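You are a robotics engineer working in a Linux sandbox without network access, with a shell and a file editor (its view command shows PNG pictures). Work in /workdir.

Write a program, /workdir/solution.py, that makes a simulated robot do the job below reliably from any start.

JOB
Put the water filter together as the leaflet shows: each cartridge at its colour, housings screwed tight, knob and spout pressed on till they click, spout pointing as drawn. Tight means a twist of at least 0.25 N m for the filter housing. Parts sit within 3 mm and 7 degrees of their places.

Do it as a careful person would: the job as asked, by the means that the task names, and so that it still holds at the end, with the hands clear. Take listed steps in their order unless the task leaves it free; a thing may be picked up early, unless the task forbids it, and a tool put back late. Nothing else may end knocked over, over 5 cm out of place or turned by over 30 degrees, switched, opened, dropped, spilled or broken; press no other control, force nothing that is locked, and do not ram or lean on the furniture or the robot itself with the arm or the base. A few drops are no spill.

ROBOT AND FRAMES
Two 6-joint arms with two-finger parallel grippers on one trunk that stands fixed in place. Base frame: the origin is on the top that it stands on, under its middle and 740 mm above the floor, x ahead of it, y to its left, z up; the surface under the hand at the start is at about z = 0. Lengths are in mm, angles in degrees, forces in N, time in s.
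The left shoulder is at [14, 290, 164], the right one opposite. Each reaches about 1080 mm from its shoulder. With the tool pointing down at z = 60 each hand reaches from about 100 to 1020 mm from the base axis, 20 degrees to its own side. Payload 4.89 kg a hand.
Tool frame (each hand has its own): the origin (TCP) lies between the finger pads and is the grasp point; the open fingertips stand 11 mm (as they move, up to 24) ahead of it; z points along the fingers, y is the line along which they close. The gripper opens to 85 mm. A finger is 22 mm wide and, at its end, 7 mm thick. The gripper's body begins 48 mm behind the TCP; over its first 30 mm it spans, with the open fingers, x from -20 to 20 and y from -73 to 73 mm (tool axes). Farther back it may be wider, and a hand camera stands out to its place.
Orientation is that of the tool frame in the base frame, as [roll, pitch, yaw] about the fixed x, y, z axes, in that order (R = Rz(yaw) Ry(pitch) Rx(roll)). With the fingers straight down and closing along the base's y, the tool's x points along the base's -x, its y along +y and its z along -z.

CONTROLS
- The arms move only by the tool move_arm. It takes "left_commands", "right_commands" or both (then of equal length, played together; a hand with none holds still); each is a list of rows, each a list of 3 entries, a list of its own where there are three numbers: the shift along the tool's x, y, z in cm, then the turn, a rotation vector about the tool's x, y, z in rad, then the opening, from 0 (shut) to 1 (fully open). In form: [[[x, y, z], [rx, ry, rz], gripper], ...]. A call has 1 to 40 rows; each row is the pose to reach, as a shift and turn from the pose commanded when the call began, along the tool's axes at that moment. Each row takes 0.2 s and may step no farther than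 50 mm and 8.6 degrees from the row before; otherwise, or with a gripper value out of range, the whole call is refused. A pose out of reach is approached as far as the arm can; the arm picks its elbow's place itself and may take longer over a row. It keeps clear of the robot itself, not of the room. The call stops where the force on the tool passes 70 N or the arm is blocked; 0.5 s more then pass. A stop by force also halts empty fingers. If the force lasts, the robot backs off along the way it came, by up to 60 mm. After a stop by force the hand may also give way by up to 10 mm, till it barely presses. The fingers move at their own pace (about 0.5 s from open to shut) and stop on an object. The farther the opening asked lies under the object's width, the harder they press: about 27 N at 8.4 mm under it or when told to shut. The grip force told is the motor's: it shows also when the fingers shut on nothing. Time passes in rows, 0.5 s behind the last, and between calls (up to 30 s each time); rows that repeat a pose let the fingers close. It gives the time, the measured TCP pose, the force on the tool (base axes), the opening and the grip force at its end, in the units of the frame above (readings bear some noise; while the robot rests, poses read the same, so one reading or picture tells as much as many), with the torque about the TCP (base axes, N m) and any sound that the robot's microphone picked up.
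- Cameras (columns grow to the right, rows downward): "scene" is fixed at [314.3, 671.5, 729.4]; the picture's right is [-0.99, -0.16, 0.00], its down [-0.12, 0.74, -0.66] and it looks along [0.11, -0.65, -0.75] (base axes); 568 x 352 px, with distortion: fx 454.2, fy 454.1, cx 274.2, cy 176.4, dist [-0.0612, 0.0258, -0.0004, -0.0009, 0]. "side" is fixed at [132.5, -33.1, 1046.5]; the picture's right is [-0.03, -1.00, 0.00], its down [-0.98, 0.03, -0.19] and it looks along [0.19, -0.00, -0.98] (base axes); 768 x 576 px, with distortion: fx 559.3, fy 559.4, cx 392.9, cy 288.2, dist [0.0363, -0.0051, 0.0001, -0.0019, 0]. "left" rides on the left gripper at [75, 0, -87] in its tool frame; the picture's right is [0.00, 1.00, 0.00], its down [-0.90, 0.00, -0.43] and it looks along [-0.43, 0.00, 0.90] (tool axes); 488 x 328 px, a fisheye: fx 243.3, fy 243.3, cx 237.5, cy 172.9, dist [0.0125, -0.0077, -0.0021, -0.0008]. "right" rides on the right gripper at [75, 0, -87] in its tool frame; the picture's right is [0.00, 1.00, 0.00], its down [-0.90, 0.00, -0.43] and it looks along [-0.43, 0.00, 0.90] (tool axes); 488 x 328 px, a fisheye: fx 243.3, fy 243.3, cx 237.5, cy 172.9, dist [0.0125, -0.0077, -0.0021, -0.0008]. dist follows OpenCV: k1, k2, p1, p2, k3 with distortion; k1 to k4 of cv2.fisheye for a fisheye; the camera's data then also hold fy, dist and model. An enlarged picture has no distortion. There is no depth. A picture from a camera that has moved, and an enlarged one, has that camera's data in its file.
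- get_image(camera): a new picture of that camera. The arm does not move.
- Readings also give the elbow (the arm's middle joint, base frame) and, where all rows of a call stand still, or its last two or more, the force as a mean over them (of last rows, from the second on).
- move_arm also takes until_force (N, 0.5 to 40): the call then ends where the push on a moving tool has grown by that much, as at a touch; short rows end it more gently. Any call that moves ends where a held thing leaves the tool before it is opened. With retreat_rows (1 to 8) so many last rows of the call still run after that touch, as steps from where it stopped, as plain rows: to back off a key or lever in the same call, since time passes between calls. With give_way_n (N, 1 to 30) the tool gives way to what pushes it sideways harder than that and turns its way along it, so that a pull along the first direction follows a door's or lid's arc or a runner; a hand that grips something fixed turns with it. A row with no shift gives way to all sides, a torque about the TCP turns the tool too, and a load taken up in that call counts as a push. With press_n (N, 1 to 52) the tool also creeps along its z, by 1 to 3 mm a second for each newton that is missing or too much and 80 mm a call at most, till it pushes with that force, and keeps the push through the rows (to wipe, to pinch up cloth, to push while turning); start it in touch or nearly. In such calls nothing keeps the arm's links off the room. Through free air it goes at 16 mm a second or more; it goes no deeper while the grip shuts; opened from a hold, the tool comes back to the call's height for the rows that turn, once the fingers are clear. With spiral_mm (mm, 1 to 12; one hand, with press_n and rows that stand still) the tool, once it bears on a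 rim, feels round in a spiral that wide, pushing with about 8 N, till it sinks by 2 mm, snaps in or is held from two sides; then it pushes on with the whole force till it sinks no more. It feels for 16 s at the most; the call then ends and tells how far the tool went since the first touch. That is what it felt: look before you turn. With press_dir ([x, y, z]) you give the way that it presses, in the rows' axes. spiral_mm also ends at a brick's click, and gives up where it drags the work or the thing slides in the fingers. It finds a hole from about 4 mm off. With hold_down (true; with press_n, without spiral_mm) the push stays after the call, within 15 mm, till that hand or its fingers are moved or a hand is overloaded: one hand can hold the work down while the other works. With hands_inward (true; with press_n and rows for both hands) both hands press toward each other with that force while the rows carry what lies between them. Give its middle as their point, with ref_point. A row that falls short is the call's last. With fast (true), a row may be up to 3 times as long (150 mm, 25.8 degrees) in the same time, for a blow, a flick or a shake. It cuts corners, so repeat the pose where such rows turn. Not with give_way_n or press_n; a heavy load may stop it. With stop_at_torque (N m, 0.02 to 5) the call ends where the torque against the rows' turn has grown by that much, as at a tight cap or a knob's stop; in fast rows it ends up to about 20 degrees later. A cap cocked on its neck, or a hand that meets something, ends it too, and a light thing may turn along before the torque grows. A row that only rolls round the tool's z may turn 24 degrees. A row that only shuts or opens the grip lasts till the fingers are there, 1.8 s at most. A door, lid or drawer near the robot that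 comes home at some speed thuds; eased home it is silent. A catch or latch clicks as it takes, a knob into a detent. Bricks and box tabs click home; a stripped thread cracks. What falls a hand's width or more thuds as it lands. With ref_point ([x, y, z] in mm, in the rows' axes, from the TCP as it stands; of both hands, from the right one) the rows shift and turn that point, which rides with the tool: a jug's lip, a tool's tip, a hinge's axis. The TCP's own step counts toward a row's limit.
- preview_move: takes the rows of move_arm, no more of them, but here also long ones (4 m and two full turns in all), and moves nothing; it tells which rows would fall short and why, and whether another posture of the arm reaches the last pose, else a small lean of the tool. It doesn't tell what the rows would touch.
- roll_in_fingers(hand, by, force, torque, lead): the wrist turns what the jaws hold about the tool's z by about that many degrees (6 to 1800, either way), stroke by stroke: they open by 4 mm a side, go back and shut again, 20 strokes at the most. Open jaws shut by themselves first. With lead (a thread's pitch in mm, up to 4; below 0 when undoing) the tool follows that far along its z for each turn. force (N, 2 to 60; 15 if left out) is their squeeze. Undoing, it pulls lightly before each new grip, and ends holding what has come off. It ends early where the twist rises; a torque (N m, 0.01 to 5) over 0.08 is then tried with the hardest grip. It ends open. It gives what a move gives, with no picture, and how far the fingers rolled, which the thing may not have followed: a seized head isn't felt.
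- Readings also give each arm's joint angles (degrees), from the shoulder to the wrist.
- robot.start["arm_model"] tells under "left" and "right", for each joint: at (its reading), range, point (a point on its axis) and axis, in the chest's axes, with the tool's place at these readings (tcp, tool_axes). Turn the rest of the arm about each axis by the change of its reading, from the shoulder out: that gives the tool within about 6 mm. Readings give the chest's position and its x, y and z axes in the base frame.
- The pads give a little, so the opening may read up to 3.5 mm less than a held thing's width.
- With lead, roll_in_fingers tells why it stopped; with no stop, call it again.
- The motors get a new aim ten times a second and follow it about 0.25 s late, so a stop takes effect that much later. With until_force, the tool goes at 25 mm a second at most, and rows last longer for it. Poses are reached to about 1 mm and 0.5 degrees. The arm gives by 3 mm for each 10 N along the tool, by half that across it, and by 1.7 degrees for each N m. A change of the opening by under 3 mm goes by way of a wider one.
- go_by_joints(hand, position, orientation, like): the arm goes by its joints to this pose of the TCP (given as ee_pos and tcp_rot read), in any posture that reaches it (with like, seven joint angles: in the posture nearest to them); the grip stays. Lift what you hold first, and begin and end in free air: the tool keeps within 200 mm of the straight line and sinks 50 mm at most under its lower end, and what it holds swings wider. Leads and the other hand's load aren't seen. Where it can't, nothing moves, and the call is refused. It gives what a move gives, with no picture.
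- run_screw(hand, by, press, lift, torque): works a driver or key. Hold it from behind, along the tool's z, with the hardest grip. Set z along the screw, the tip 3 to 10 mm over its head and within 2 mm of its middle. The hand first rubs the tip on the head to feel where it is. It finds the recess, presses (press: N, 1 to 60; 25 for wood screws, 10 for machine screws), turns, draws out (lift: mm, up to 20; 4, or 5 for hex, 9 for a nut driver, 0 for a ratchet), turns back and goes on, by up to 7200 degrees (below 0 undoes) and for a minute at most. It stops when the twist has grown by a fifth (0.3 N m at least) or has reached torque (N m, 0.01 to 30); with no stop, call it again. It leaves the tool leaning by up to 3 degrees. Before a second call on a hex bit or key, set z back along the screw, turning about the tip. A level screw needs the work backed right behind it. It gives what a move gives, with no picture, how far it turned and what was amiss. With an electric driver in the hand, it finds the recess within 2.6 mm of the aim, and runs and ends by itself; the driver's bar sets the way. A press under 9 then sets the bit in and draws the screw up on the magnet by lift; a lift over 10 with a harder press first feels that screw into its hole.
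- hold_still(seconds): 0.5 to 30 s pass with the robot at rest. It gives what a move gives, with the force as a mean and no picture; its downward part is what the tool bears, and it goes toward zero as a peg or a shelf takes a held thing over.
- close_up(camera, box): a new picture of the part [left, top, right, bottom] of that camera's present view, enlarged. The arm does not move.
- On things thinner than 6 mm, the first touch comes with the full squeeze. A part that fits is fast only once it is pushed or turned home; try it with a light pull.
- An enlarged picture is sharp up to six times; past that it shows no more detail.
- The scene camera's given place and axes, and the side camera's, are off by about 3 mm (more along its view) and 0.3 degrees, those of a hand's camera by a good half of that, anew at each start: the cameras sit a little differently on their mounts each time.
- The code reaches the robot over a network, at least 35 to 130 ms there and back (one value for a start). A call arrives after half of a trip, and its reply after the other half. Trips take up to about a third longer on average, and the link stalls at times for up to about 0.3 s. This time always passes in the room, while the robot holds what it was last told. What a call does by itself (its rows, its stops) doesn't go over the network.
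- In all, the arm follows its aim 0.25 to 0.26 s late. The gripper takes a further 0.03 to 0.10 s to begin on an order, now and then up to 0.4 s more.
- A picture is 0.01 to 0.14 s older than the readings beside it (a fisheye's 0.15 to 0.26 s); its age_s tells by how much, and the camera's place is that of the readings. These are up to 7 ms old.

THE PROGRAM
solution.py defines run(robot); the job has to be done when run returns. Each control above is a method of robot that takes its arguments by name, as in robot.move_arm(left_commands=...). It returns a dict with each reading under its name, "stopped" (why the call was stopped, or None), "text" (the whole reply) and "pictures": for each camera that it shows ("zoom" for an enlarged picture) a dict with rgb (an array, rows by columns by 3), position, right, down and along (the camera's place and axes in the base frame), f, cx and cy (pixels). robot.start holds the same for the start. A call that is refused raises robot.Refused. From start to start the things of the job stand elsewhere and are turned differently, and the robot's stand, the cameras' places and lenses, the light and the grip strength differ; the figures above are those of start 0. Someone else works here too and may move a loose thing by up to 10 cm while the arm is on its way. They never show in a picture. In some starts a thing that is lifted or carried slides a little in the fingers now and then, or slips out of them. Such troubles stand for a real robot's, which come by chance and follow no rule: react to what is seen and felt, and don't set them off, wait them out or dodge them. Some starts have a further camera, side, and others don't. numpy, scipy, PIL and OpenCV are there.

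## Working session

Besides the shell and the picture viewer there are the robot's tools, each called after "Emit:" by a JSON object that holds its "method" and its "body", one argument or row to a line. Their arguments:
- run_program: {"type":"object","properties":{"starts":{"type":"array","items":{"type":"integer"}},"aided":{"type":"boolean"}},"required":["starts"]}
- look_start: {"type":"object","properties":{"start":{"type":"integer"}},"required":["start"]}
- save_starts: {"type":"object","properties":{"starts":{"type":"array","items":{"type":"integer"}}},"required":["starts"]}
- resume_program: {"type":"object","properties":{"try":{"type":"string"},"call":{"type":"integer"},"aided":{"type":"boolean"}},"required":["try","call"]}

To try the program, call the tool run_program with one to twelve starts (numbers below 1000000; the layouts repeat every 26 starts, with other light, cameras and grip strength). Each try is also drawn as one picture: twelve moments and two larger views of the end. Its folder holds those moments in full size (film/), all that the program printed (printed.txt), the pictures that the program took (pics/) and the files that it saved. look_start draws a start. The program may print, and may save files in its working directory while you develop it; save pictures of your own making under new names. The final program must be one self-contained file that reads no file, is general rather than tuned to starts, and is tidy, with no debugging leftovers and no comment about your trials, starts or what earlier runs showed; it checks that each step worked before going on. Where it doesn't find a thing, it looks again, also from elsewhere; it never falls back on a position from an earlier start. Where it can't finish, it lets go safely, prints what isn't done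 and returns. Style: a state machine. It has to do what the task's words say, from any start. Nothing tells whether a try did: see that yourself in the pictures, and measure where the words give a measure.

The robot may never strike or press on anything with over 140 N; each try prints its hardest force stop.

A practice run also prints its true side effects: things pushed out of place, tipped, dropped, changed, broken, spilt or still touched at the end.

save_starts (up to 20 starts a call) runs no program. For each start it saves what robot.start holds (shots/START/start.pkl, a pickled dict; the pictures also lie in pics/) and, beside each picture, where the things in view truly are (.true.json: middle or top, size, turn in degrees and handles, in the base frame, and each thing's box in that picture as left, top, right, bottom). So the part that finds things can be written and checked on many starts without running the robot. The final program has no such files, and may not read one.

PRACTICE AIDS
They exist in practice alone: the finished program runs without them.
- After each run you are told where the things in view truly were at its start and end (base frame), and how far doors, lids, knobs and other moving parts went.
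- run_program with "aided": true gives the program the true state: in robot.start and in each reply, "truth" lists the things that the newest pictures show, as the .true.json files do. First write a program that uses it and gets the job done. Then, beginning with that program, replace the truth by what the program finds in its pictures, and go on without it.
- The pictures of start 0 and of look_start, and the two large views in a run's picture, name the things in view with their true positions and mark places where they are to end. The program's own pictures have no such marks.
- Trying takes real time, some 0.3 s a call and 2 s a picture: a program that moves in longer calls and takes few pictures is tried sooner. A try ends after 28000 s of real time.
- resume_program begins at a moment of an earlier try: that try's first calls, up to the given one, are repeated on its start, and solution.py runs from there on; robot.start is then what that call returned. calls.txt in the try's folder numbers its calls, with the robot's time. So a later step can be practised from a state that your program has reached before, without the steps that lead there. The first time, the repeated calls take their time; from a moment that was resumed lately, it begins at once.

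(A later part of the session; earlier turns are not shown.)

```bash
cd /workdir && wc -l src/*.py && ls dev && ls runs | tail -20
```

```text
   179 src/a_head.py
   127 src/b_kin.py
   153 src/c_parts.py
   493 src/d_vision.py
   197 src/e_scene.py
   268 src/f_arm.py
   184 src/g_plan.py
   505 src/h_job.py
  2106 total
af.py
ba.py
bk.py
bk2.py
build.sh
cal1.py
debug.py
ds.py
e1.py
e2.py
ed.py
eg.py
exp_survey.py
geo.py
h1.py
h2.py
holes_021.pkl
kin0.py
lay.py
lay2.py
lays.py
leaf.py
lg.py
lib0.py
lib1.py
mont.py
names.py
plan2.py
plan_test.py
shape.py
sol_017_debug.py
sp.py
sp2.py
sp3.py
sp4.py
sp5.py
sp6.py
sp7.py
sp8.py
sp9.py
t.py
t1.py
t10.py
t11.py
t12.py
t13.py
t14.py
t15.py
t16.py
t17.py
t2.py
t3.py
t4.py
t5.py
t6.py
t7.py
t8.py
t9.py
vw.py
x_cfg.py
x_drop.py
x_sp.py
x_spout.py
026_start15
026_start18
026_start2
026_start21
026_start23
026_start4
026_start6
026_start7
027_start53
027_start54
027_start56
027_start58
027_start59
027_start60
027_start62
027_start63
027_start67
027_start70
027_start73
027_start75
```

```bash
cd /workdir && cat src/a_head.py src/c_parts.py
```

```text
"""Assemble the water filter: seals, cartridges, housings, knob and spout, in the leaflet's order.

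Everything is located with the hand cameras, by fitting the outlines of the known parts to the
pictures. A small planner chooses the arm and the grasp, and a state machine takes one part at a
time from finding it to checking its seat. Lengths are in mm, angles in degrees.
"""
import re
from contextlib import suppress
from dataclasses import dataclass
from enum import Enum, auto
from functools import cached_property
from itertools import islice, permutations, product, takewhile

import cv2
import numpy as np
from scipy.ndimage import gaussian_filter1d
from scipy.spatial.transform import Rotation

# ---------------------------------------------------------------------------------------------
# Geometry
# ---------------------------------------------------------------------------------------------

X, Y, UP = np.eye(3)
TOOL_DOWN = np.diag([-1.0, 1.0, -1.0])


def vec(*values):
    return np.array(values, float)


def norm(v):
    return np.sqrt(np.einsum("...i,...i", v, v))


def unit(v):
    return v / np.maximum(norm(v), 1e-9)[..., None]


def turn(axis, degrees):
    return Rotation.from_rotvec(np.radians(degrees) * axis).as_matrix()


def turn_vector(matrix):
    return Rotation.from_matrix(matrix).as_rotvec()


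def turn_angle(matrix):
    return np.degrees(norm(turn_vector(matrix)))


def turn_onto(a, b):
    """The smallest rotation that takes direction a to direction b."""
    axis = np.cross(a, b)
    angle = np.degrees(np.arctan2(norm(axis), a @ b))
    return turn(unit(axis) if norm(axis) > 1e-9 else X, angle)


def heading(v):
    return np.degrees(np.arctan2(v[1], v[0]))


def circle(radius, z, count=48):
    a = np.linspace(0, 2 * np.pi, count, endpoint=False)
    return np.stack([radius * np.cos(a), radius * np.sin(a), np.full(count, z)], axis=1)


def corners(xs, ys, zs):
    return np.array(list(product(xs, ys, zs)), float)


class Pose:
    """A frame: its origin p and its axes, the columns of R."""

    def __init__(self, p=(0, 0, 0), R=np.eye(3)):
        self.p, self.R = np.array(p, float), R

    def __matmul__(self, other):
        return Pose(self(other.p), self.R @ other.R)

    def __call__(self, points):
        return np.asarray(points) @ self.R.T + self.p

    def inverse(self):
        return Pose(-self.R.T @ self.p, self.R.T)

    def shifted(self, shift):
        return Pose(self.p + shift, self.R)

    def raised(self, height):
        return self.shifted(height * UP)

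    @property
    def axis(self):
        return self.R[:, 2]

    @property
    def tilt(self):
        return np.degrees(np.arccos(np.clip(self.R[2, 2], -1, 1)))


def between(a, b, share):
    return Pose(a.p + share * (b.p - a.p), a.R @ Rotation.from_rotvec(share * turn_vector(a.R.T @ b.R)).as_matrix())


def is_close(a, b):
    return norm(a.p - b.p) < 15 and turn_angle(a.R.T @ b.R) < 10


def nudge(values):
    """The pose for a shift and a rotation vector in degrees."""
    return Pose(values[:3], Rotation.from_rotvec(np.radians(values[3:])).as_matrix())


def upright(point, yaw=0):
    return Pose(point, turn(UP, yaw))


def tool_pose(point, yaw, lean=0):
    """The tool pointing down, leaning about its closing line and then turned about the vertical."""
    return Pose(point, turn(UP, yaw) @ turn(Y, -lean) @ TOOL_DOWN)


class Solid:
    """A box (three half sizes) or a cylinder (radius and half length) about a pose.

    Its hull, the points that make up its outline, may be given where it has rounded edges.
    """

    def __init__(self, pose, half, colour=None, hull=None):
        self.pose, self.half, self.colour = pose, vec(*half), colour
        if hull is None and len(half) == 2:
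            hull = np.r_[circle(half[0], -half[1]), circle(half[0], half[1])]
        self.hull = pose(corners(*np.outer(half, (-1, 1))) if hull is None else hull)

    def distance(self, points):
        d = np.abs(self.pose.inverse()(points))
        if len(self.half) == 2:
            d = np.stack([np.hypot(d[..., 0], d[..., 1]), d[..., 2]], axis=-1)
        d = d - self.half
        return norm(np.maximum(d, 0)) + np.minimum(d.max(axis=-1), 0)

    def hides(self, eye, points, margin):
        """Which points lie behind the solid, grown by a margin, as seen from the eye."""
        local, half = self.pose.inverse(), self.half + margin
        start = local(eye)
        way = local(points) - start + 1e-9
        flat = slice(0, 3) if len(half) == 3 else slice(-1, None)
        ends = np.stack([(sign * half[flat] - start[flat]) / way[:, flat] for sign in (-1, 1)])
        enter, leave = ends.min(axis=0).max(axis=1), ends.max(axis=0).min(axis=1)
        if len(half) == 2:
            square = (way[:, :2] ** 2).sum(axis=1)
            nearest = -(way[:, :2] @ start[:2]) / square
            inside = nearest ** 2 - (start[:2] @ start[:2] - half[0] ** 2) / square
            chord = np.sign(inside) * np.sqrt(np.abs(inside))
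            enter, leave = np.maximum(enter, nearest - chord), np.minimum(leave, nearest + chord)
        return (enter < leave) & (leave > 0) & (enter < 1)


def rod(a, b, radius, colour=None):
    a, b = vec(*a), vec(*b)
    return Solid(Pose((a + b) / 2, turn_onto(UP, unit(b - a))), (radius, norm(b - a) / 2), colour)


def post(bottom, top, radius, colour=None, at=(0, 0), taper=(0, 0)):
    """An upright cylinder, whose top tapers over a height and by a width."""
    half = (top - bottom) / 2
    hull = np.r_[circle(radius, -half), circle(radius, half - taper[0]), circle(radius - taper[1], half)]
    return Solid(Pose((*at, bottom + half)), (radius, half), colour, hull)


def slab(length, width, height, colour=None, rounding=0):
    """A box on the table, with rounded edges."""
    half = vec(length, width, height) / 2
    ball = np.concatenate([circle(np.cos(a), np.sin(a), 16) for a in np.radians(np.arange(-75, 76, 15))])
    hull = np.sign(ball + 1e-6) * (half - rounding) + rounding * ball
    hull = np.r_[hull, np.sign(ball - 1e-6) * (half - rounding) + rounding * ball]
    return Solid(Pose((0, 0, half[2])), half, colour, hull)


# ---------------------------------------------------------------------------------------------
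# The things on the table. Each has its origin in the middle of its foot, with z up.
# ---------------------------------------------------------------------------------------------

@dataclass(eq=False)
class Kind:
    name: str
    solids: list
    hole: Solid = None  # through which the table shows
    width: float = 0    # between the pads
    pinch: tuple = ()   # the point at which it is held
    depth: float = 0    # how far the fingertips reach past that point
    seat: float = 0     # height of its foot when it is home
    entry: float = 0    # height of the rim that its foot has to pass on the way there
    push: float = 0     # the force that takes it there, in N
    tilts: tuple = (0, 90)  # at which it can rest by itself
    leans: tuple = ()       # at which it may rest against something

    @property
    def colour(self):
        return self.solids[0].colour

    @property
    def least_score(self):
        """How well a part has to match a picture; thin ones stand out less."""
        return 0.15 if self.colour == "red" else 0.33

    @property
    def mark(self):
        """Its biggest coloured piece, by which it is searched for."""
        return max((solid for solid in self.solids if solid.colour), key=lambda solid: solid.half[0] * solid.half.prod())

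    @cached_property
    def box(self):
        points = np.concatenate([solid.hull for solid in self.solids])
        return Solid(Pose((points.min(axis=0) + points.max(axis=0)) / 2), np.ptp(points, axis=0) / 2)

    @cached_property
    def height(self):
        return self.box.hull[:, 2].max()

    @property
    def reversal(self):
        """The turn that swaps its ends."""
        return Pose(self.height * UP, turn(X, 180))

    def resting(self, axes):
        """Its pose on the table with these axes, and with its middle over the origin."""
        return Pose((*(-self.height / 2 * axes[:2, 2]), -(self.skin @ axes[2]).min()), axes)

    @cached_property
    def spine(self):
        """Points along the axes of its chrome pieces, with the directions and the radii there."""
        rows = [(*solid.pose(z * UP), *solid.pose.axis, solid.half[0])
                for solid in self.solids if solid.colour == "chrome"
                for z in np.linspace(-1, 1, 2 * round(solid.half[1] * solid.half[0] ** 0.5 / 6.5) + 1)[1::2] * solid.half[1]]
        return np.hsplit(np.array(rows), (3, 6))

    @cached_property
    def skin(self):
        """Points on the surface and along the axes of a thing made of cylinders."""
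        return np.concatenate([solid.pose(np.r_[circle(solid.half[0], z, 8 if solid.half[0] > 7 else 0), [z * UP]])
                               for solid in self.solids
                               for z in np.linspace(-solid.half[1], solid.half[1], 2 + int(solid.half[1] / 12))])


def gooseneck():
    bend = np.radians(np.linspace(0, 180, 9))
    line = [(0, 0, 60)] + [(30.3 * (1 - np.cos(a)), 0, 126 + 30.3 * np.sin(a)) for a in bend] + [(60.6, 0, 109)]
    return [rod(a, b, 4.7, "chrome") for a, b in zip(line, line[1:])]


# On the base, x runs from the inlet to the tap and y to the rear.
NECKS = [(-120, 0), (-35, 0), (50, 0)]
STEM, SOCKET = (138, -28), (138, 24)
LABELS = [Solid(Pose((x, -52, 16.5)), (35, 0.5, 8.5)) for x, _ in NECKS]
BASE = Kind("base", [slab(339.5, 105, 31.5, "white", 6), *LABELS,
                     *(post(31, 47, 23, at=neck) for neck in NECKS),
                     *(post(47, 63, 6.4, "grey", neck, taper=(3.5, 2)) for neck in NECKS),
                     post(35, 47.5, 4.4, "yellow", STEM, taper=(1.5, 1.5)), post(31, 35, 11.5, at=STEM),
                     post(31, 59, 11.5, at=SOCKET), rod((-140, 52, 16), (-140, 69, 16), 7)])
LEAFLET = Kind("leaflet", [Solid(Pose((0, 0, 0), turn(X, 59)) @ Pose((0, 157, -75)), (211, 157, 75))])
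BOARD = Kind("seal board", [slab(230, 70, 12, "brown"), slab(220, 36, 18)])
HOLDER = Kind("spout holder", [slab(80, 80, 12, "brown"), post(12, 46, 15, "brown")])
SPOUT_IN_HOLDER = 20

# The arms keep out of where the cameras have not searched: at first the whole rear of the table,
# then all that lies far to the sides of the base or behind its leaflet.
UNSEEN = Kind("rear of the table", [Solid(Pose((600, 0, 0)), (300, 800, 275))])
SURROUNDINGS = Kind("surroundings", [Solid(Pose((-850, 200, 0)), (300, 330, 140)),
                                     Solid(Pose((850, 200, 0)), (300, 330, 140)),
                                     Solid(Pose((0, 680, 0)), (1200, 300, 1200))])

SEAL = Kind("seal", [post(0.6, 4.8, 27.7, "red", taper=(2, 2))], hole=post(1.9, 2.1, 23.5),
            width=56, pinch=(0, 0, 3), depth=6.5, seat=31.5, entry=47, push=3, tilts=(0,), leans=(10, 20))
CARTRIDGES = [Kind(f"{colour} cartridge", [post(0, 90, 17.55, colour, taper=(0.7, 1))],
                   width=36, pinch=(0, 0, 74), depth=14, seat=47, entry=63, push=6, leans=(15, 30, 55, 70, 80))
              for colour in ("yellow", "black", "green")]
HOUSING = Kind("housing", [post(0, 12, 28, "blue"), post(12, 89, 25), post(89, 117, 27.2, "blue", taper=(7.5, 4.4))],
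               hole=post(11.9, 12.1, 24), width=55, pinch=(0, 0, 102), depth=15, seat=34.6, entry=47, push=8,
               tilts=(0, 90, 180), leans=(15, 30, 65, 78, 102, 115, 150))
KNOB = Kind("knob", [post(0, 24, 12.65, "black", taper=(4.8, 2.7))],
            width=26, pinch=(0, 0, 15), depth=9, seat=35, entry=48, push=15)
SPOUT = Kind("spout", [post(27, 54, 10.4, "chrome"),
                       Solid(Pose((0, 0, 13.5)), (5.6, 13.5), "chrome",
                             np.r_[circle(4.1, -13.5), circle(5.6, -11.5), circle(5.6, 13.5)]),
                       Solid(Pose((0, 0, 57)), (5, 3), "crease", np.r_[circle(10.4, -3), circle(5, 3)]), *gooseneck()],
             width=10, pinch=(3, 0, 128), depth=24, seat=33, entry=59, push=15, tilts=(90,))
SPOUT_SUPPORT = 0.39    # a poorer fit is a mistake
TUBE_PINCHES, TUBE_DEPTH = [(0, 0, 80), (0, 0, 100), (0, 0, 66)], 6     # for a spout that has fallen


@dataclass(eq=False)
class Thing:
    kind: Kind
    pose: Pose
    is_doubtful: bool = False   # it may have fallen, and has not had a close look since

    @property
    def middle(self):
        return self.pose(self.kind.height / 2 * UP)

    @property
    def skin(self):
        return self.pose(self.kind.skin)

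    @property
    def is_lying(self):
        return 45 < self.pose.tilt <= 135

    @property
    def is_standing(self):
        return self.pose.tilt <= 45

    @property
    def reversed_pose(self):
        """Its pose if its ends were the other way round."""
        return self.pose @ self.kind.reversal

    def distance(self, points):
        """How far points are from the thing; for those that are far off, how far at least."""
        local = self.pose.inverse()(points)
        distances = self.kind.box.distance(local)
        near = distances < 110
        if near.any():
            distances[near] = np.min([solid.distance(local[near]) for solid in self.kind.solids], axis=0)
        return distances

    def hides(self, eye, points, margin):
        local = self.pose.inverse()
        return np.any([solid.hides(local(eye), local(points), margin) for solid in self.kind.solids], axis=0)
```

```bash
cd /workdir && cat src/h_job.py
```

```text
# ---------------------------------------------------------------------------------------------
# The job
# ---------------------------------------------------------------------------------------------

# From where the table is searched: which hand, its place, its yaw and its lean.
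OUTLOOKS = [(0, (385, 240, 430), 0, -15), (1, (385, -140, 430), 0, -15),
            (0, (250, 150, 400), 0, -20), (1, (270, -200, 400), 0, -20),
            (0, (430, 260, 350), 0, 0), (1, (430, -160, 350), 0, 0),
            (0, (350, 80, 400), -90, -10), (1, (350, -20, 400), 90, -10)]
# From where a camera's mount is measured, over the base; the last place faces the labels.
MOUNT_VIEWS = [((-40, 0, 175), 0), ((40, 0, 175), 180), ((0, -100, 190), 90)]
MOUNT_ZOOM = [158, 40, 318, 200]
PITCH, TIGHT = 3, 0.4
MOST_SETBACKS = 12


class State(Enum):
    SURVEY = auto()
    CALIBRATE = auto()
    CHOOSE = auto()
    TRACE = auto()
    INSPECT = auto()
    SHOVE = auto()
    AIM = auto()
    GRASP = auto()
    CARRY = auto()
    SET_DOWN = auto()
    ALIGN = auto()
    INSERT = auto()
    SCREW = auto()
    CLICK = auto()
    RELEASE = auto()
    CHECK = auto()
    RECOVER = auto()
    FINISH = auto()
    END = auto()


@dataclass(eq=False)
class Step:
    kind: Kind
    spot: tuple
    setbacks: int = 0
    first_sound: int = 0        # the sounds from this one on belong to the step
    is_tight: bool = False


class Job:
    """The state machine. Each state is a method that returns the next state or raises a Setback."""

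    def __init__(self, robot):
        self.rig = Rig(robot)
        self.scene = self.rig.scene
        self.steps = self.leaflet_steps(CARTRIDGES)
        self.arm, self.grip = self.rig.arms[0], None
        self.tried = []     # tool poses of looks, shoves and failed grasps, which had better not be repeated

    @staticmethod
    def leaflet_steps(cartridges):
        return ([Step(SEAL, neck) for neck in NECKS] + [Step(*pair) for pair in zip(cartridges, NECKS)]
                + [Step(HOUSING, neck) for neck in NECKS] + [Step(KNOB, STEM), Step(SPOUT, SOCKET)])

    def run(self):
        state = State.SURVEY
        while state is not State.END:
            try:
                state = getattr(self, state.name.lower())()
            except (Setback, self.rig.robot.Refused) as trouble:
                print(f"{state.name.lower()}: {trouble}")
                if state is State.FINISH:
                    break
                self.step.setbacks += 1
                state = State.RECOVER
            if state is not State.END and self.steps and self.step.setbacks > MOST_SETBACKS:
                state = State.FINISH
        for step in self.steps:
            print(f"Not done: the {step.kind.name} at {step.spot} on the base.")
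        if not self.steps:
            print("The water filter is assembled.")

    @property
    def step(self):
        return self.steps[0]

    @property
    def seat(self):
        return self.scene.base.pose @ Pose((*self.step.spot, self.step.kind.seat))

    @property
    def foot(self):
        """The height of the held part's foot."""
        return self.arm.held[0].pose.p[2]

    @property
    def passing_height(self):
        """At which the part's foot is safely above all that stands on its seat."""
        return 16 + max(solid.hull[:, 2].max() for solid in self.scene.base.kind.solids
                        if norm(solid.pose.p[:2] - self.step.spot) < 5)

    @property
    def has_clicked(self):
        sounds = self.rig.sounds[self.step.first_sound:]
        return bool(sounds) and sounds[-1] != "pop"

    @property
    def holds_tube(self):
        """Whether a fallen spout is in the hand. It is only stood in its socket, and then taken anew from above."""
        return self.step.kind is SPOUT and self.grip.part.is_lying

    @property
    def table_goal(self):
        """How the held part is put out of the hand when it can't go to its seat."""
        return Goal.ON_SIDE if self.step.kind is SPOUT or self.grip.goal is Goal.ON_SIDE else Goal.UPRIGHT

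    def over_seat(self, height):
        """The tool pose that has the held part upright over its seat, with its foot at this height."""
        held = self.arm.held[0].pose
        axes = self.seat.R if self.step.kind is SPOUT and not self.holds_tube else turn_onto(held.axis, UP) @ held.R
        return Pose((*self.seat.p[:2], height), axes) @ self.arm.load.pose.inverse()

    def points_aside(self, part):
        return part.kind is SPOUT and abs(heading(self.seat.R.T @ part.pose.R[:, 0])) > 6

    def is_on_seat(self, part):
        return part.kind is self.step.kind and norm((part.pose.p - self.seat.p)[:2]) < 4 and part.pose.tilt < 7

    def is_home(self, part):
        is_fast = {HOUSING: self.step.is_tight, KNOB: self.has_clicked, SPOUT: self.has_clicked}.get(part.kind, True)
        is_down = part.pose.p[2] < self.seat.p[2] + 4.5
        return self.is_on_seat(part) and is_down and is_fast and not self.points_aside(part)

    def find_on_seat(self, views):
        """Whether the pictures show the step's part on its seat, at any height; if so, the scene learns of it."""
        kind = self.step.kind
        self.scene.loose = [part for part in self.scene.loose if not self.is_on_seat(part)]
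        guesses = [self.seat.raised(rise) for rise in np.arange(0, kind.entry - kind.seat + 3, 4)]
        if kind is SPOUT:
            best = fit_standing_spout(views[-1], [guess.p for guess in guesses], self.scene.things)
        else:
            best = max((best_fit([view], kind, guesses, (1, 1, 2, 1, 1, 0), 4, self.scene.things) for view in views),
                       key=lambda found: found.evidence)
        part = Thing(kind, best.pose)
        if best.support < (SPOUT_SUPPORT if kind is SPOUT else 0.25) or not self.is_on_seat(part):
            return False
        self.scene.loose.append(part)
        return True

    def find_in_holder(self, arm, view):
        """Whether the spout shows in its holder; if so, the scene learns which way it points."""
        scene = self.scene
        if not scene.holder:
            return False
        around = scene.spout_foot + np.r_[circle(66, 135), [25 * UP]]
        if view.shows(view.project(around)).mean() < 0.9:
            return False
        others = [thing for thing in scene.things if thing.kind is not SPOUT]
        found = fit_standing_spout(arm.zoom(view, around), [scene.spout_foot], others)
        if found.support > SPOUT_SUPPORT:
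            scene.forget(SPOUT)
            scene.loose.append(Thing(SPOUT, found.pose))
        return found.support > SPOUT_SUPPORT

    def look_at(self, part, faces, angle=0, nearest=170):
        """A picture that shows one of these faces of a part; None if no camera gets there."""
        for self.arm, tool in islice(outlooks(self.rig, part, faces, angle, nearest, self.tried), 12):
            self.arm.other.park()
            self.arm.opening = FULL_GAP
            if self.arm.travel(tool):
                self.tried.append(tool)
                return self.arm.look()
        return None

    def let_go(self):
        arm = self.arm
        arm.relax()
        arm.load = None
        arm.set_fingers(self.step.kind.width + FINGER_PLAY)
        arm.withdraw(backward=self.holds_tube)

    # -- the states --

    def survey(self):
        """Look over the table, from more and more places, until all that is needed has been seen."""
        scene, views = self.scene, []
        is_sought = not self.arm.load and self.step.kind is not SPOUT
        needed = [step.kind for step in self.steps[not is_sought:] if step.kind is not SPOUT]
        knows_spout = self.step.kind is SPOUT   # in its own step, it is traced from close by
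        for index, (hand, point, yaw, lean) in enumerate(OUTLOOKS):
            arm = self.rig.arms[hand]
            arm.other.park()
            if arm.load or not arm.travel(tool_pose(point, yaw, lean)):
                continue
            views.append(arm.look())
            if index == 0 or not scene.find_base(views):
                continue
            scene.find_leaflet(views)
            scene.find_supports(views)
            scene.follow(views)
            if arm.is_calibrated and is_sought:
                self.find_on_seat(views)
            knows_spout = knows_spout or self.find_in_holder(arm, views[-1])
            if scene.complete(views, needed) and scene.leaflet and knows_spout:
                break
        if not scene.leaflet:
            raise Setback("the base and its leaflet are not to be seen")
        if not all(arm.is_calibrated for arm in self.rig.arms):
            return State.CALIBRATE
        return State.CARRY if self.arm.load else State.CHOOSE

    def calibrate(self):
        """Measure how each camera sits on its hand, with the base as the gauge, and read the labels."""
        scene = self.scene
        for arm in sorted(self.rig.arms, key=Arm.is_parked):
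            if arm.is_calibrated:
                continue
            arm.other.park()
            views = []
            for point, yaw in MOUNT_VIEWS:
                tool = scene.base.pose @ tool_pose(point, yaw)
                if any(arm.travel(tool.raised(height)) for height in (0, 50)):
                    views += [arm.look(MOUNT_ZOOM), arm.look()]
            if len(views) < 4:
                raise Setback(f"the {arm.side} camera gets no good view of the base")
            scene.find_base(views[-1:])
            found = fit(views, scene.base, (3, 3, 0, 0, 0, 1), 8, scene.loose, mount_spread=(2, 2, 2, 0.2, 0.2, 0.2))
            if found.support < 0.45:
                raise Setback(f"the {arm.side} camera's pictures of the base don't agree")
            scene.base.pose, arm.is_calibrated = found.pose, True
            arm.mount = views[-1].mount = arm.mount @ found.mount_error
            self.steps = self.leaflet_steps(scene.read_labels(views[-1]))
            scene.follow(views[-1:])
        return State.CHOOSE

    def choose(self):
        """Pick a part for the step, an arm and a grasp, and go to above it."""
        kind = self.step.kind
        parts = self.scene.parts(kind)
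        if kind is SPOUT and all(part.is_doubtful and part.is_standing for part in parts):
            return State.TRACE
        seated = [part for part in parts if self.is_on_seat(part)]
        if seated and self.is_home(seated[0]):
            self.scene.mount(seated[0], self.steps.pop(0).spot)
            if self.steps:
                self.step.first_sound = len(self.rig.sounds)
            return State.CHOOSE if self.steps else State.FINISH
        if not parts:
            self.scene.mirages.clear()
            self.scene.upset = True
            raise Setback(f"no {kind.name} is to be seen")
        if not seated and any(part.is_doubtful for part in parts):
            return State.INSPECT
        standing = [part for part in parts if part.is_standing]
        for group in [seated] if seated else [[part] for part in parts if part not in standing] + [standing]:
            for goal, lean in tactics(group[0])[:1 if seated else None] if group else ():
                for self.grip in grasps(self.rig, group, lean, goal, self.seat, self.tried):
                    self.arm = self.grip.arm
                    self.arm.other.park()
                    self.arm.opening = min(kind.width + FINGER_PLAY, FULL_GAP)
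                    if self.arm.travel(self.grip.tool.raised(HOVER), then=[self.grip.tool]):
                        return State.AIM
        if seated:
            raise Setback(f"no hand can reach the {kind.name}")
        return State.SHOVE

    def trace(self):
        """Look for the spout from close by: in its socket, in its holder, and lying around them."""
        scene, best = self.scene, (SPOUT_SUPPORT, None)
        stands = [self.seat.p, scene.spout_foot] if scene.holder else [self.seat.p]
        for count, place in enumerate([*stands, *(np.mean(stands, axis=0) + circle(200, 0, 6))], start=1):
            view = self.look_at(None, [Pose((*place[:2], 70), TOOL_DOWN)], 15, nearest=290)
            if not view:
                continue
            scene.forget(SPOUT)
            if count == 1 and scene.find_base([view]):
                standing = self.seat.p + np.r_[circle(66, 140), [25 * UP]]
                if self.find_on_seat([self.arm.zoom(view, standing)]):
                    return State.CHOOSE
            if count == 2 and self.find_in_holder(self.arm, view):
                return State.CHOOSE
            zoom = self.arm.zoom(view, place * (1, 1, 0) + circle(230, 0))
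            found = fit_fallen_spout([zoom], place, 170, scene.things)
            part = Thing(SPOUT, found.pose, is_doubtful=True)
            best = max(best, (found.support - scene.distrust(part), part), key=lambda item: item[0])
            if best[0] > SPOUT_SUPPORT + 0.16:
                break
        if not best[1]:
            raise Setback("no spout is to be seen")
        scene.loose.append(best[1])
        return State.CHOOSE

    def inspect(self):
        """Look at a part that may have fallen: how it rests, and which of its ends has the hole."""
        scene, kind = self.scene, self.step.kind
        part = next(part for part in scene.parts(kind) if part.is_doubtful)
        part.is_doubtful = False
        top, around = [Pose(part.middle, TOOL_DOWN)], np.r_[part.middle + circle(kind.height / 2 + 30, 0), part.skin]
        zooms = []
        for angle in (45, 0):
            view = self.look_at(part, top, angle)
            if view:
                zooms.append(self.arm.zoom(view, around))
        if view and not scene.identify(part, view, zooms):
            raise Setback(f"the {kind.name} is not where it seemed to be")
        if kind is KNOB or kind in CARTRIDGES:
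            if part.is_lying:
                view = self.look_at(part, [part.pose, part.reversed_pose])
            if view:
                part.pose = min(part.pose, part.reversed_pose, key=lambda end: norm(end.p - view.pose.p))
                zoom = self.arm.zoom(view, part.pose(circle(kind.width / 2, 0)))
                end = fit([zoom], part, (2, 2, 0, 0, 0, 0), 4, scene.others(part)).pose
                part.pose = part.pose if has_hole(zoom, end, kind.width / 2) else part.reversed_pose
        return State.CHOOSE

    def shove(self):
        """Push a part that no grasp reaches away from what hems it in."""
        kind = self.step.kind
        for part in self.scene.parts(kind):
            part.is_doubtful = self.scene.upset = True
            fresh = (shove for shove in shoves(self.rig, part) if not any(is_close(shove[1], p) for p in self.tried))
            for self.arm, start, end in islice(fresh, 10 * (not part.is_standing)):
                self.arm.other.park()
                self.arm.opening = 0
                if self.arm.travel(start.raised(HOVER), then=[start, end, end.raised(HOVER)]):
                    self.tried.append(start)
                    self.scene.loose.remove(part)
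                    if not self.arm.feel_to(start, speed=25, force=4):
                        self.arm.feel_to(end, speed=20, force=4)
                    self.arm.glide(self.arm.aim.raised(HOVER), speed=40)
                    self.step.setbacks += 0.5
                    return State.SURVEY
        raise Setback(f"no hand can reach the {kind.name}")

    def aim(self):
        """Look at the part from close by, and find its place exactly."""
        scene, part, expected = self.scene, self.grip.part, self.grip.tool
        view = self.arm.look()
        if part.kind is SEAL:
            scene.board = scene.find_stand([view], BOARD, scene.board) or scene.board
        if part.kind is SPOUT:
            scene.holder = scene.find_stand([view], HOLDER, scene.holder) or scene.holder
        else:
            scene.follow([view])
        if is_close(self.grip.tool, expected) and not part.is_doubtful:
            if view.shows(view.project(part.middle)) and not scene.measure(part, view, self.arm.closer(view, part)):
                raise Setback(f"the {part.kind.name} is not where it was seen")
            tool = self.grip.tool
            is_free = effort(self.arm, tool, part.kind.width, part, slack=2) < np.inf
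            if is_close(tool, expected) and is_free and not self.arm.refusal([tool]):
                return State.GRASP
        self.step.setbacks += 0.25
        return State.CHOOSE

    def grasp(self):
        arm, part, tool = self.arm, self.grip.part, self.grip.tool
        arm.glide(tool.raised(HOVER * 0.8), speed=80)
        if arm.feel_to(tool, speed=25, force=4):
            if norm(arm.pose.p - tool.p) > 4:
                raise Setback(f"the fingers met something on their way to the {part.kind.name}")
            arm.glide(arm.aim.raised(2))
        arm.set_fingers(part.kind.width - SQUEEZE)
        self.scene.loose.remove(part)
        if abs(arm.gap - part.kind.width) > 4:
            self.scene.upset = True
            raise Setback(f"the fingers did not close on the {part.kind.name}")
        held = arm.pose.inverse() @ part.pose
        arm.load = Thing(part.kind, held.shifted(-held(self.grip.hold.p)[1] * Y))
        if self.is_on_seat(part) and self.foot < part.kind.entry and part.kind in (HOUSING, KNOB, SPOUT):
            if not self.points_aside(part):
                return State.SCREW if part.kind is HOUSING else State.CLICK
            if arm.feel_to(arm.aim.raised(15), speed=5, force=25):
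                raise Setback("the spout points aside and does not come off again")
        arm.glide(arm.aim.raised(HOVER * 0.8), speed=60)
        return State.CARRY

    def carry(self):
        arm, part, goal, hold = self.arm, self.grip.part, self.grip.goal, self.arm.load.pose.inverse()
        arm.other.park()
        poses = [pose for _, pose in placings(arm, part, hold, goal, self.seat, slack=3)[:8]]
        if goal is not Goal.SEAT and effort(arm, part.pose @ hold, part.kind.width, slack=3) < np.inf:
            poses.append(part.pose)
        for pose in poses:
            tool, rise = pose @ hold, self.passing_height - pose.p[2] if goal is Goal.SEAT else HOVER
            if arm.travel(tool.raised(rise), then=[tool, tool.raised(HOVER)]):
                return State.ALIGN if goal is Goal.SEAT else State.SET_DOWN
        raise Setback(f"there is no way to take the {self.step.kind.name} along")

    def set_down(self):
        """Lower the part onto what is under it, and leave it there."""
        arm = self.arm
        arm.feel_to(arm.aim.raised(-arm.held[0].skin[:, 2].min() - 10), speed=12, force=3)
        self.scene.loose.append(Thing(arm.load.kind, arm.held[0].pose, is_doubtful=True))
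        self.scene.upset = True
        self.step.setbacks += 0.5
        self.let_go()
        return State.CHOOSE

    def align(self):
        """See the held part and the base in one picture, and bring the part over its seat."""
        arm = self.arm
        for _ in range(4):
            view = arm.look()
            if not arm.find_load(view):
                raise Setback(f"the {self.step.kind.name} is not to be made out in the fingers")
            if not self.holds_tube and not self.scene.find_base([view], arm.held):
                raise Setback("the base is not where it was")
            goal = self.over_seat(self.passing_height)
            off = norm((goal.p - arm.pose.p)[:2]) + turn_angle(goal.R.T @ arm.pose.R)
            if off > 25:
                self.step.setbacks += 0.25
                return State.CARRY
            if off < 3:
                break
            arm.glide(goal, speed=60)
        return State.INSERT

    def insert(self):
        arm, kind = self.arm, self.step.kind
        arm.glide(self.over_seat(self.passing_height - 6), speed=60)
        if kind is HOUSING and arm.feel_to(self.over_seat(kind.entry + 10), speed=25, force=3):
            raise Setback("the housing does not pass over the cartridge")
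        if kind is SEAL:
            arm.feel_to(self.over_seat(kind.entry + 6), speed=25, force=3)
        if not arm.feel_to(self.over_seat(kind.seat - 6), speed=10, force=3):
            raise Setback(f"the {kind.name} meets nothing where its seat should be")
        if self.foot > kind.entry - (1.3 if kind is HOUSING else 6):
            arm.press(max(kind.push, 8), spiral_mm=4)
        if kind is HOUSING:
            is_coaxial = arm.load.pose.tilt > 178.5 and norm(arm.load.pose(kind.pinch)[:2]) < 1.5
            return State.SCREW if is_coaxial else State.RELEASE
        if self.foot > kind.entry - 6:
            raise Setback(f"the {kind.name} does not find its seat")
        if self.holds_tube:
            return State.SET_DOWN
        return State.CLICK if kind in (KNOB, SPOUT) else State.RELEASE

    def screw(self):
        arm = self.arm
        arm.press(HOUSING.push)
        arm.relax()
        arm.load = None
        for _ in range(3):
            reply = self.rig.call("roll_in_fingers", hand=arm.side, by=1500, force=20, torque=TIGHT, lead=PITCH)
            if reply["stopped"]:
                break
        arm.opening = arm.gap
        arm.track()
        self.step.is_tight = "torque asked for" in reply["text"]
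        return State.RELEASE

    def click(self):
        """Press the knob or the spout home."""
        for share in (1, 1.3):
            if not self.has_clicked:
                self.arm.press(share * self.step.kind.push)
        return State.RELEASE

    def release(self):
        self.let_go()
        return State.CHECK

    def check(self):
        view = self.arm.look()
        if not self.scene.find_base([view], [Thing(self.step.kind, self.seat)]):
            raise Setback("the base is not where it was")
        if not self.find_on_seat([self.arm.closer(view, Thing(self.step.kind, self.seat))]):
            self.scene.upset = True
            raise Setback(f"the {self.step.kind.name} is not to be seen on its seat")
        if not self.is_home(self.scene.loose[-1]):
            self.step.setbacks += 1
        return State.CHOOSE

    def recover(self):
        """Draw the hand clear, with its load if it still has it, and look afresh."""
        arm = self.arm
        if not arm.load and arm.opening < self.step.kind.width + 5:
            arm.set_fingers(self.step.kind.width + FINGER_PLAY)
        if arm.pose.p[2] < 260:
            arm.withdraw()
        if self.grip:
            self.tried.append(self.grip.tool)
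            self.grip.setbacks += 1
        for part in self.scene.parts(SPOUT) if self.step.kind is SPOUT else ():
            part.is_doubtful = True
        if not arm.load or self.grip.setbacks % 3 == 2:
            return State.SURVEY
        if self.grip.setbacks % 3 == 0 and self.grip.goal is Goal.SEAT:
            self.grip.goal = self.table_goal
        return State.CARRY

    def finish(self):
        """Put down what is still held, and take the hands clear."""
        arm = self.arm
        if arm.load:
            self.grip.goal = self.table_goal
            with suppress(Setback):
                self.carry()
        if arm.load:
            self.set_down()
        arm.park()
        arm.other.park()
        return State.END


def run(robot):
    Job(robot).run()
```

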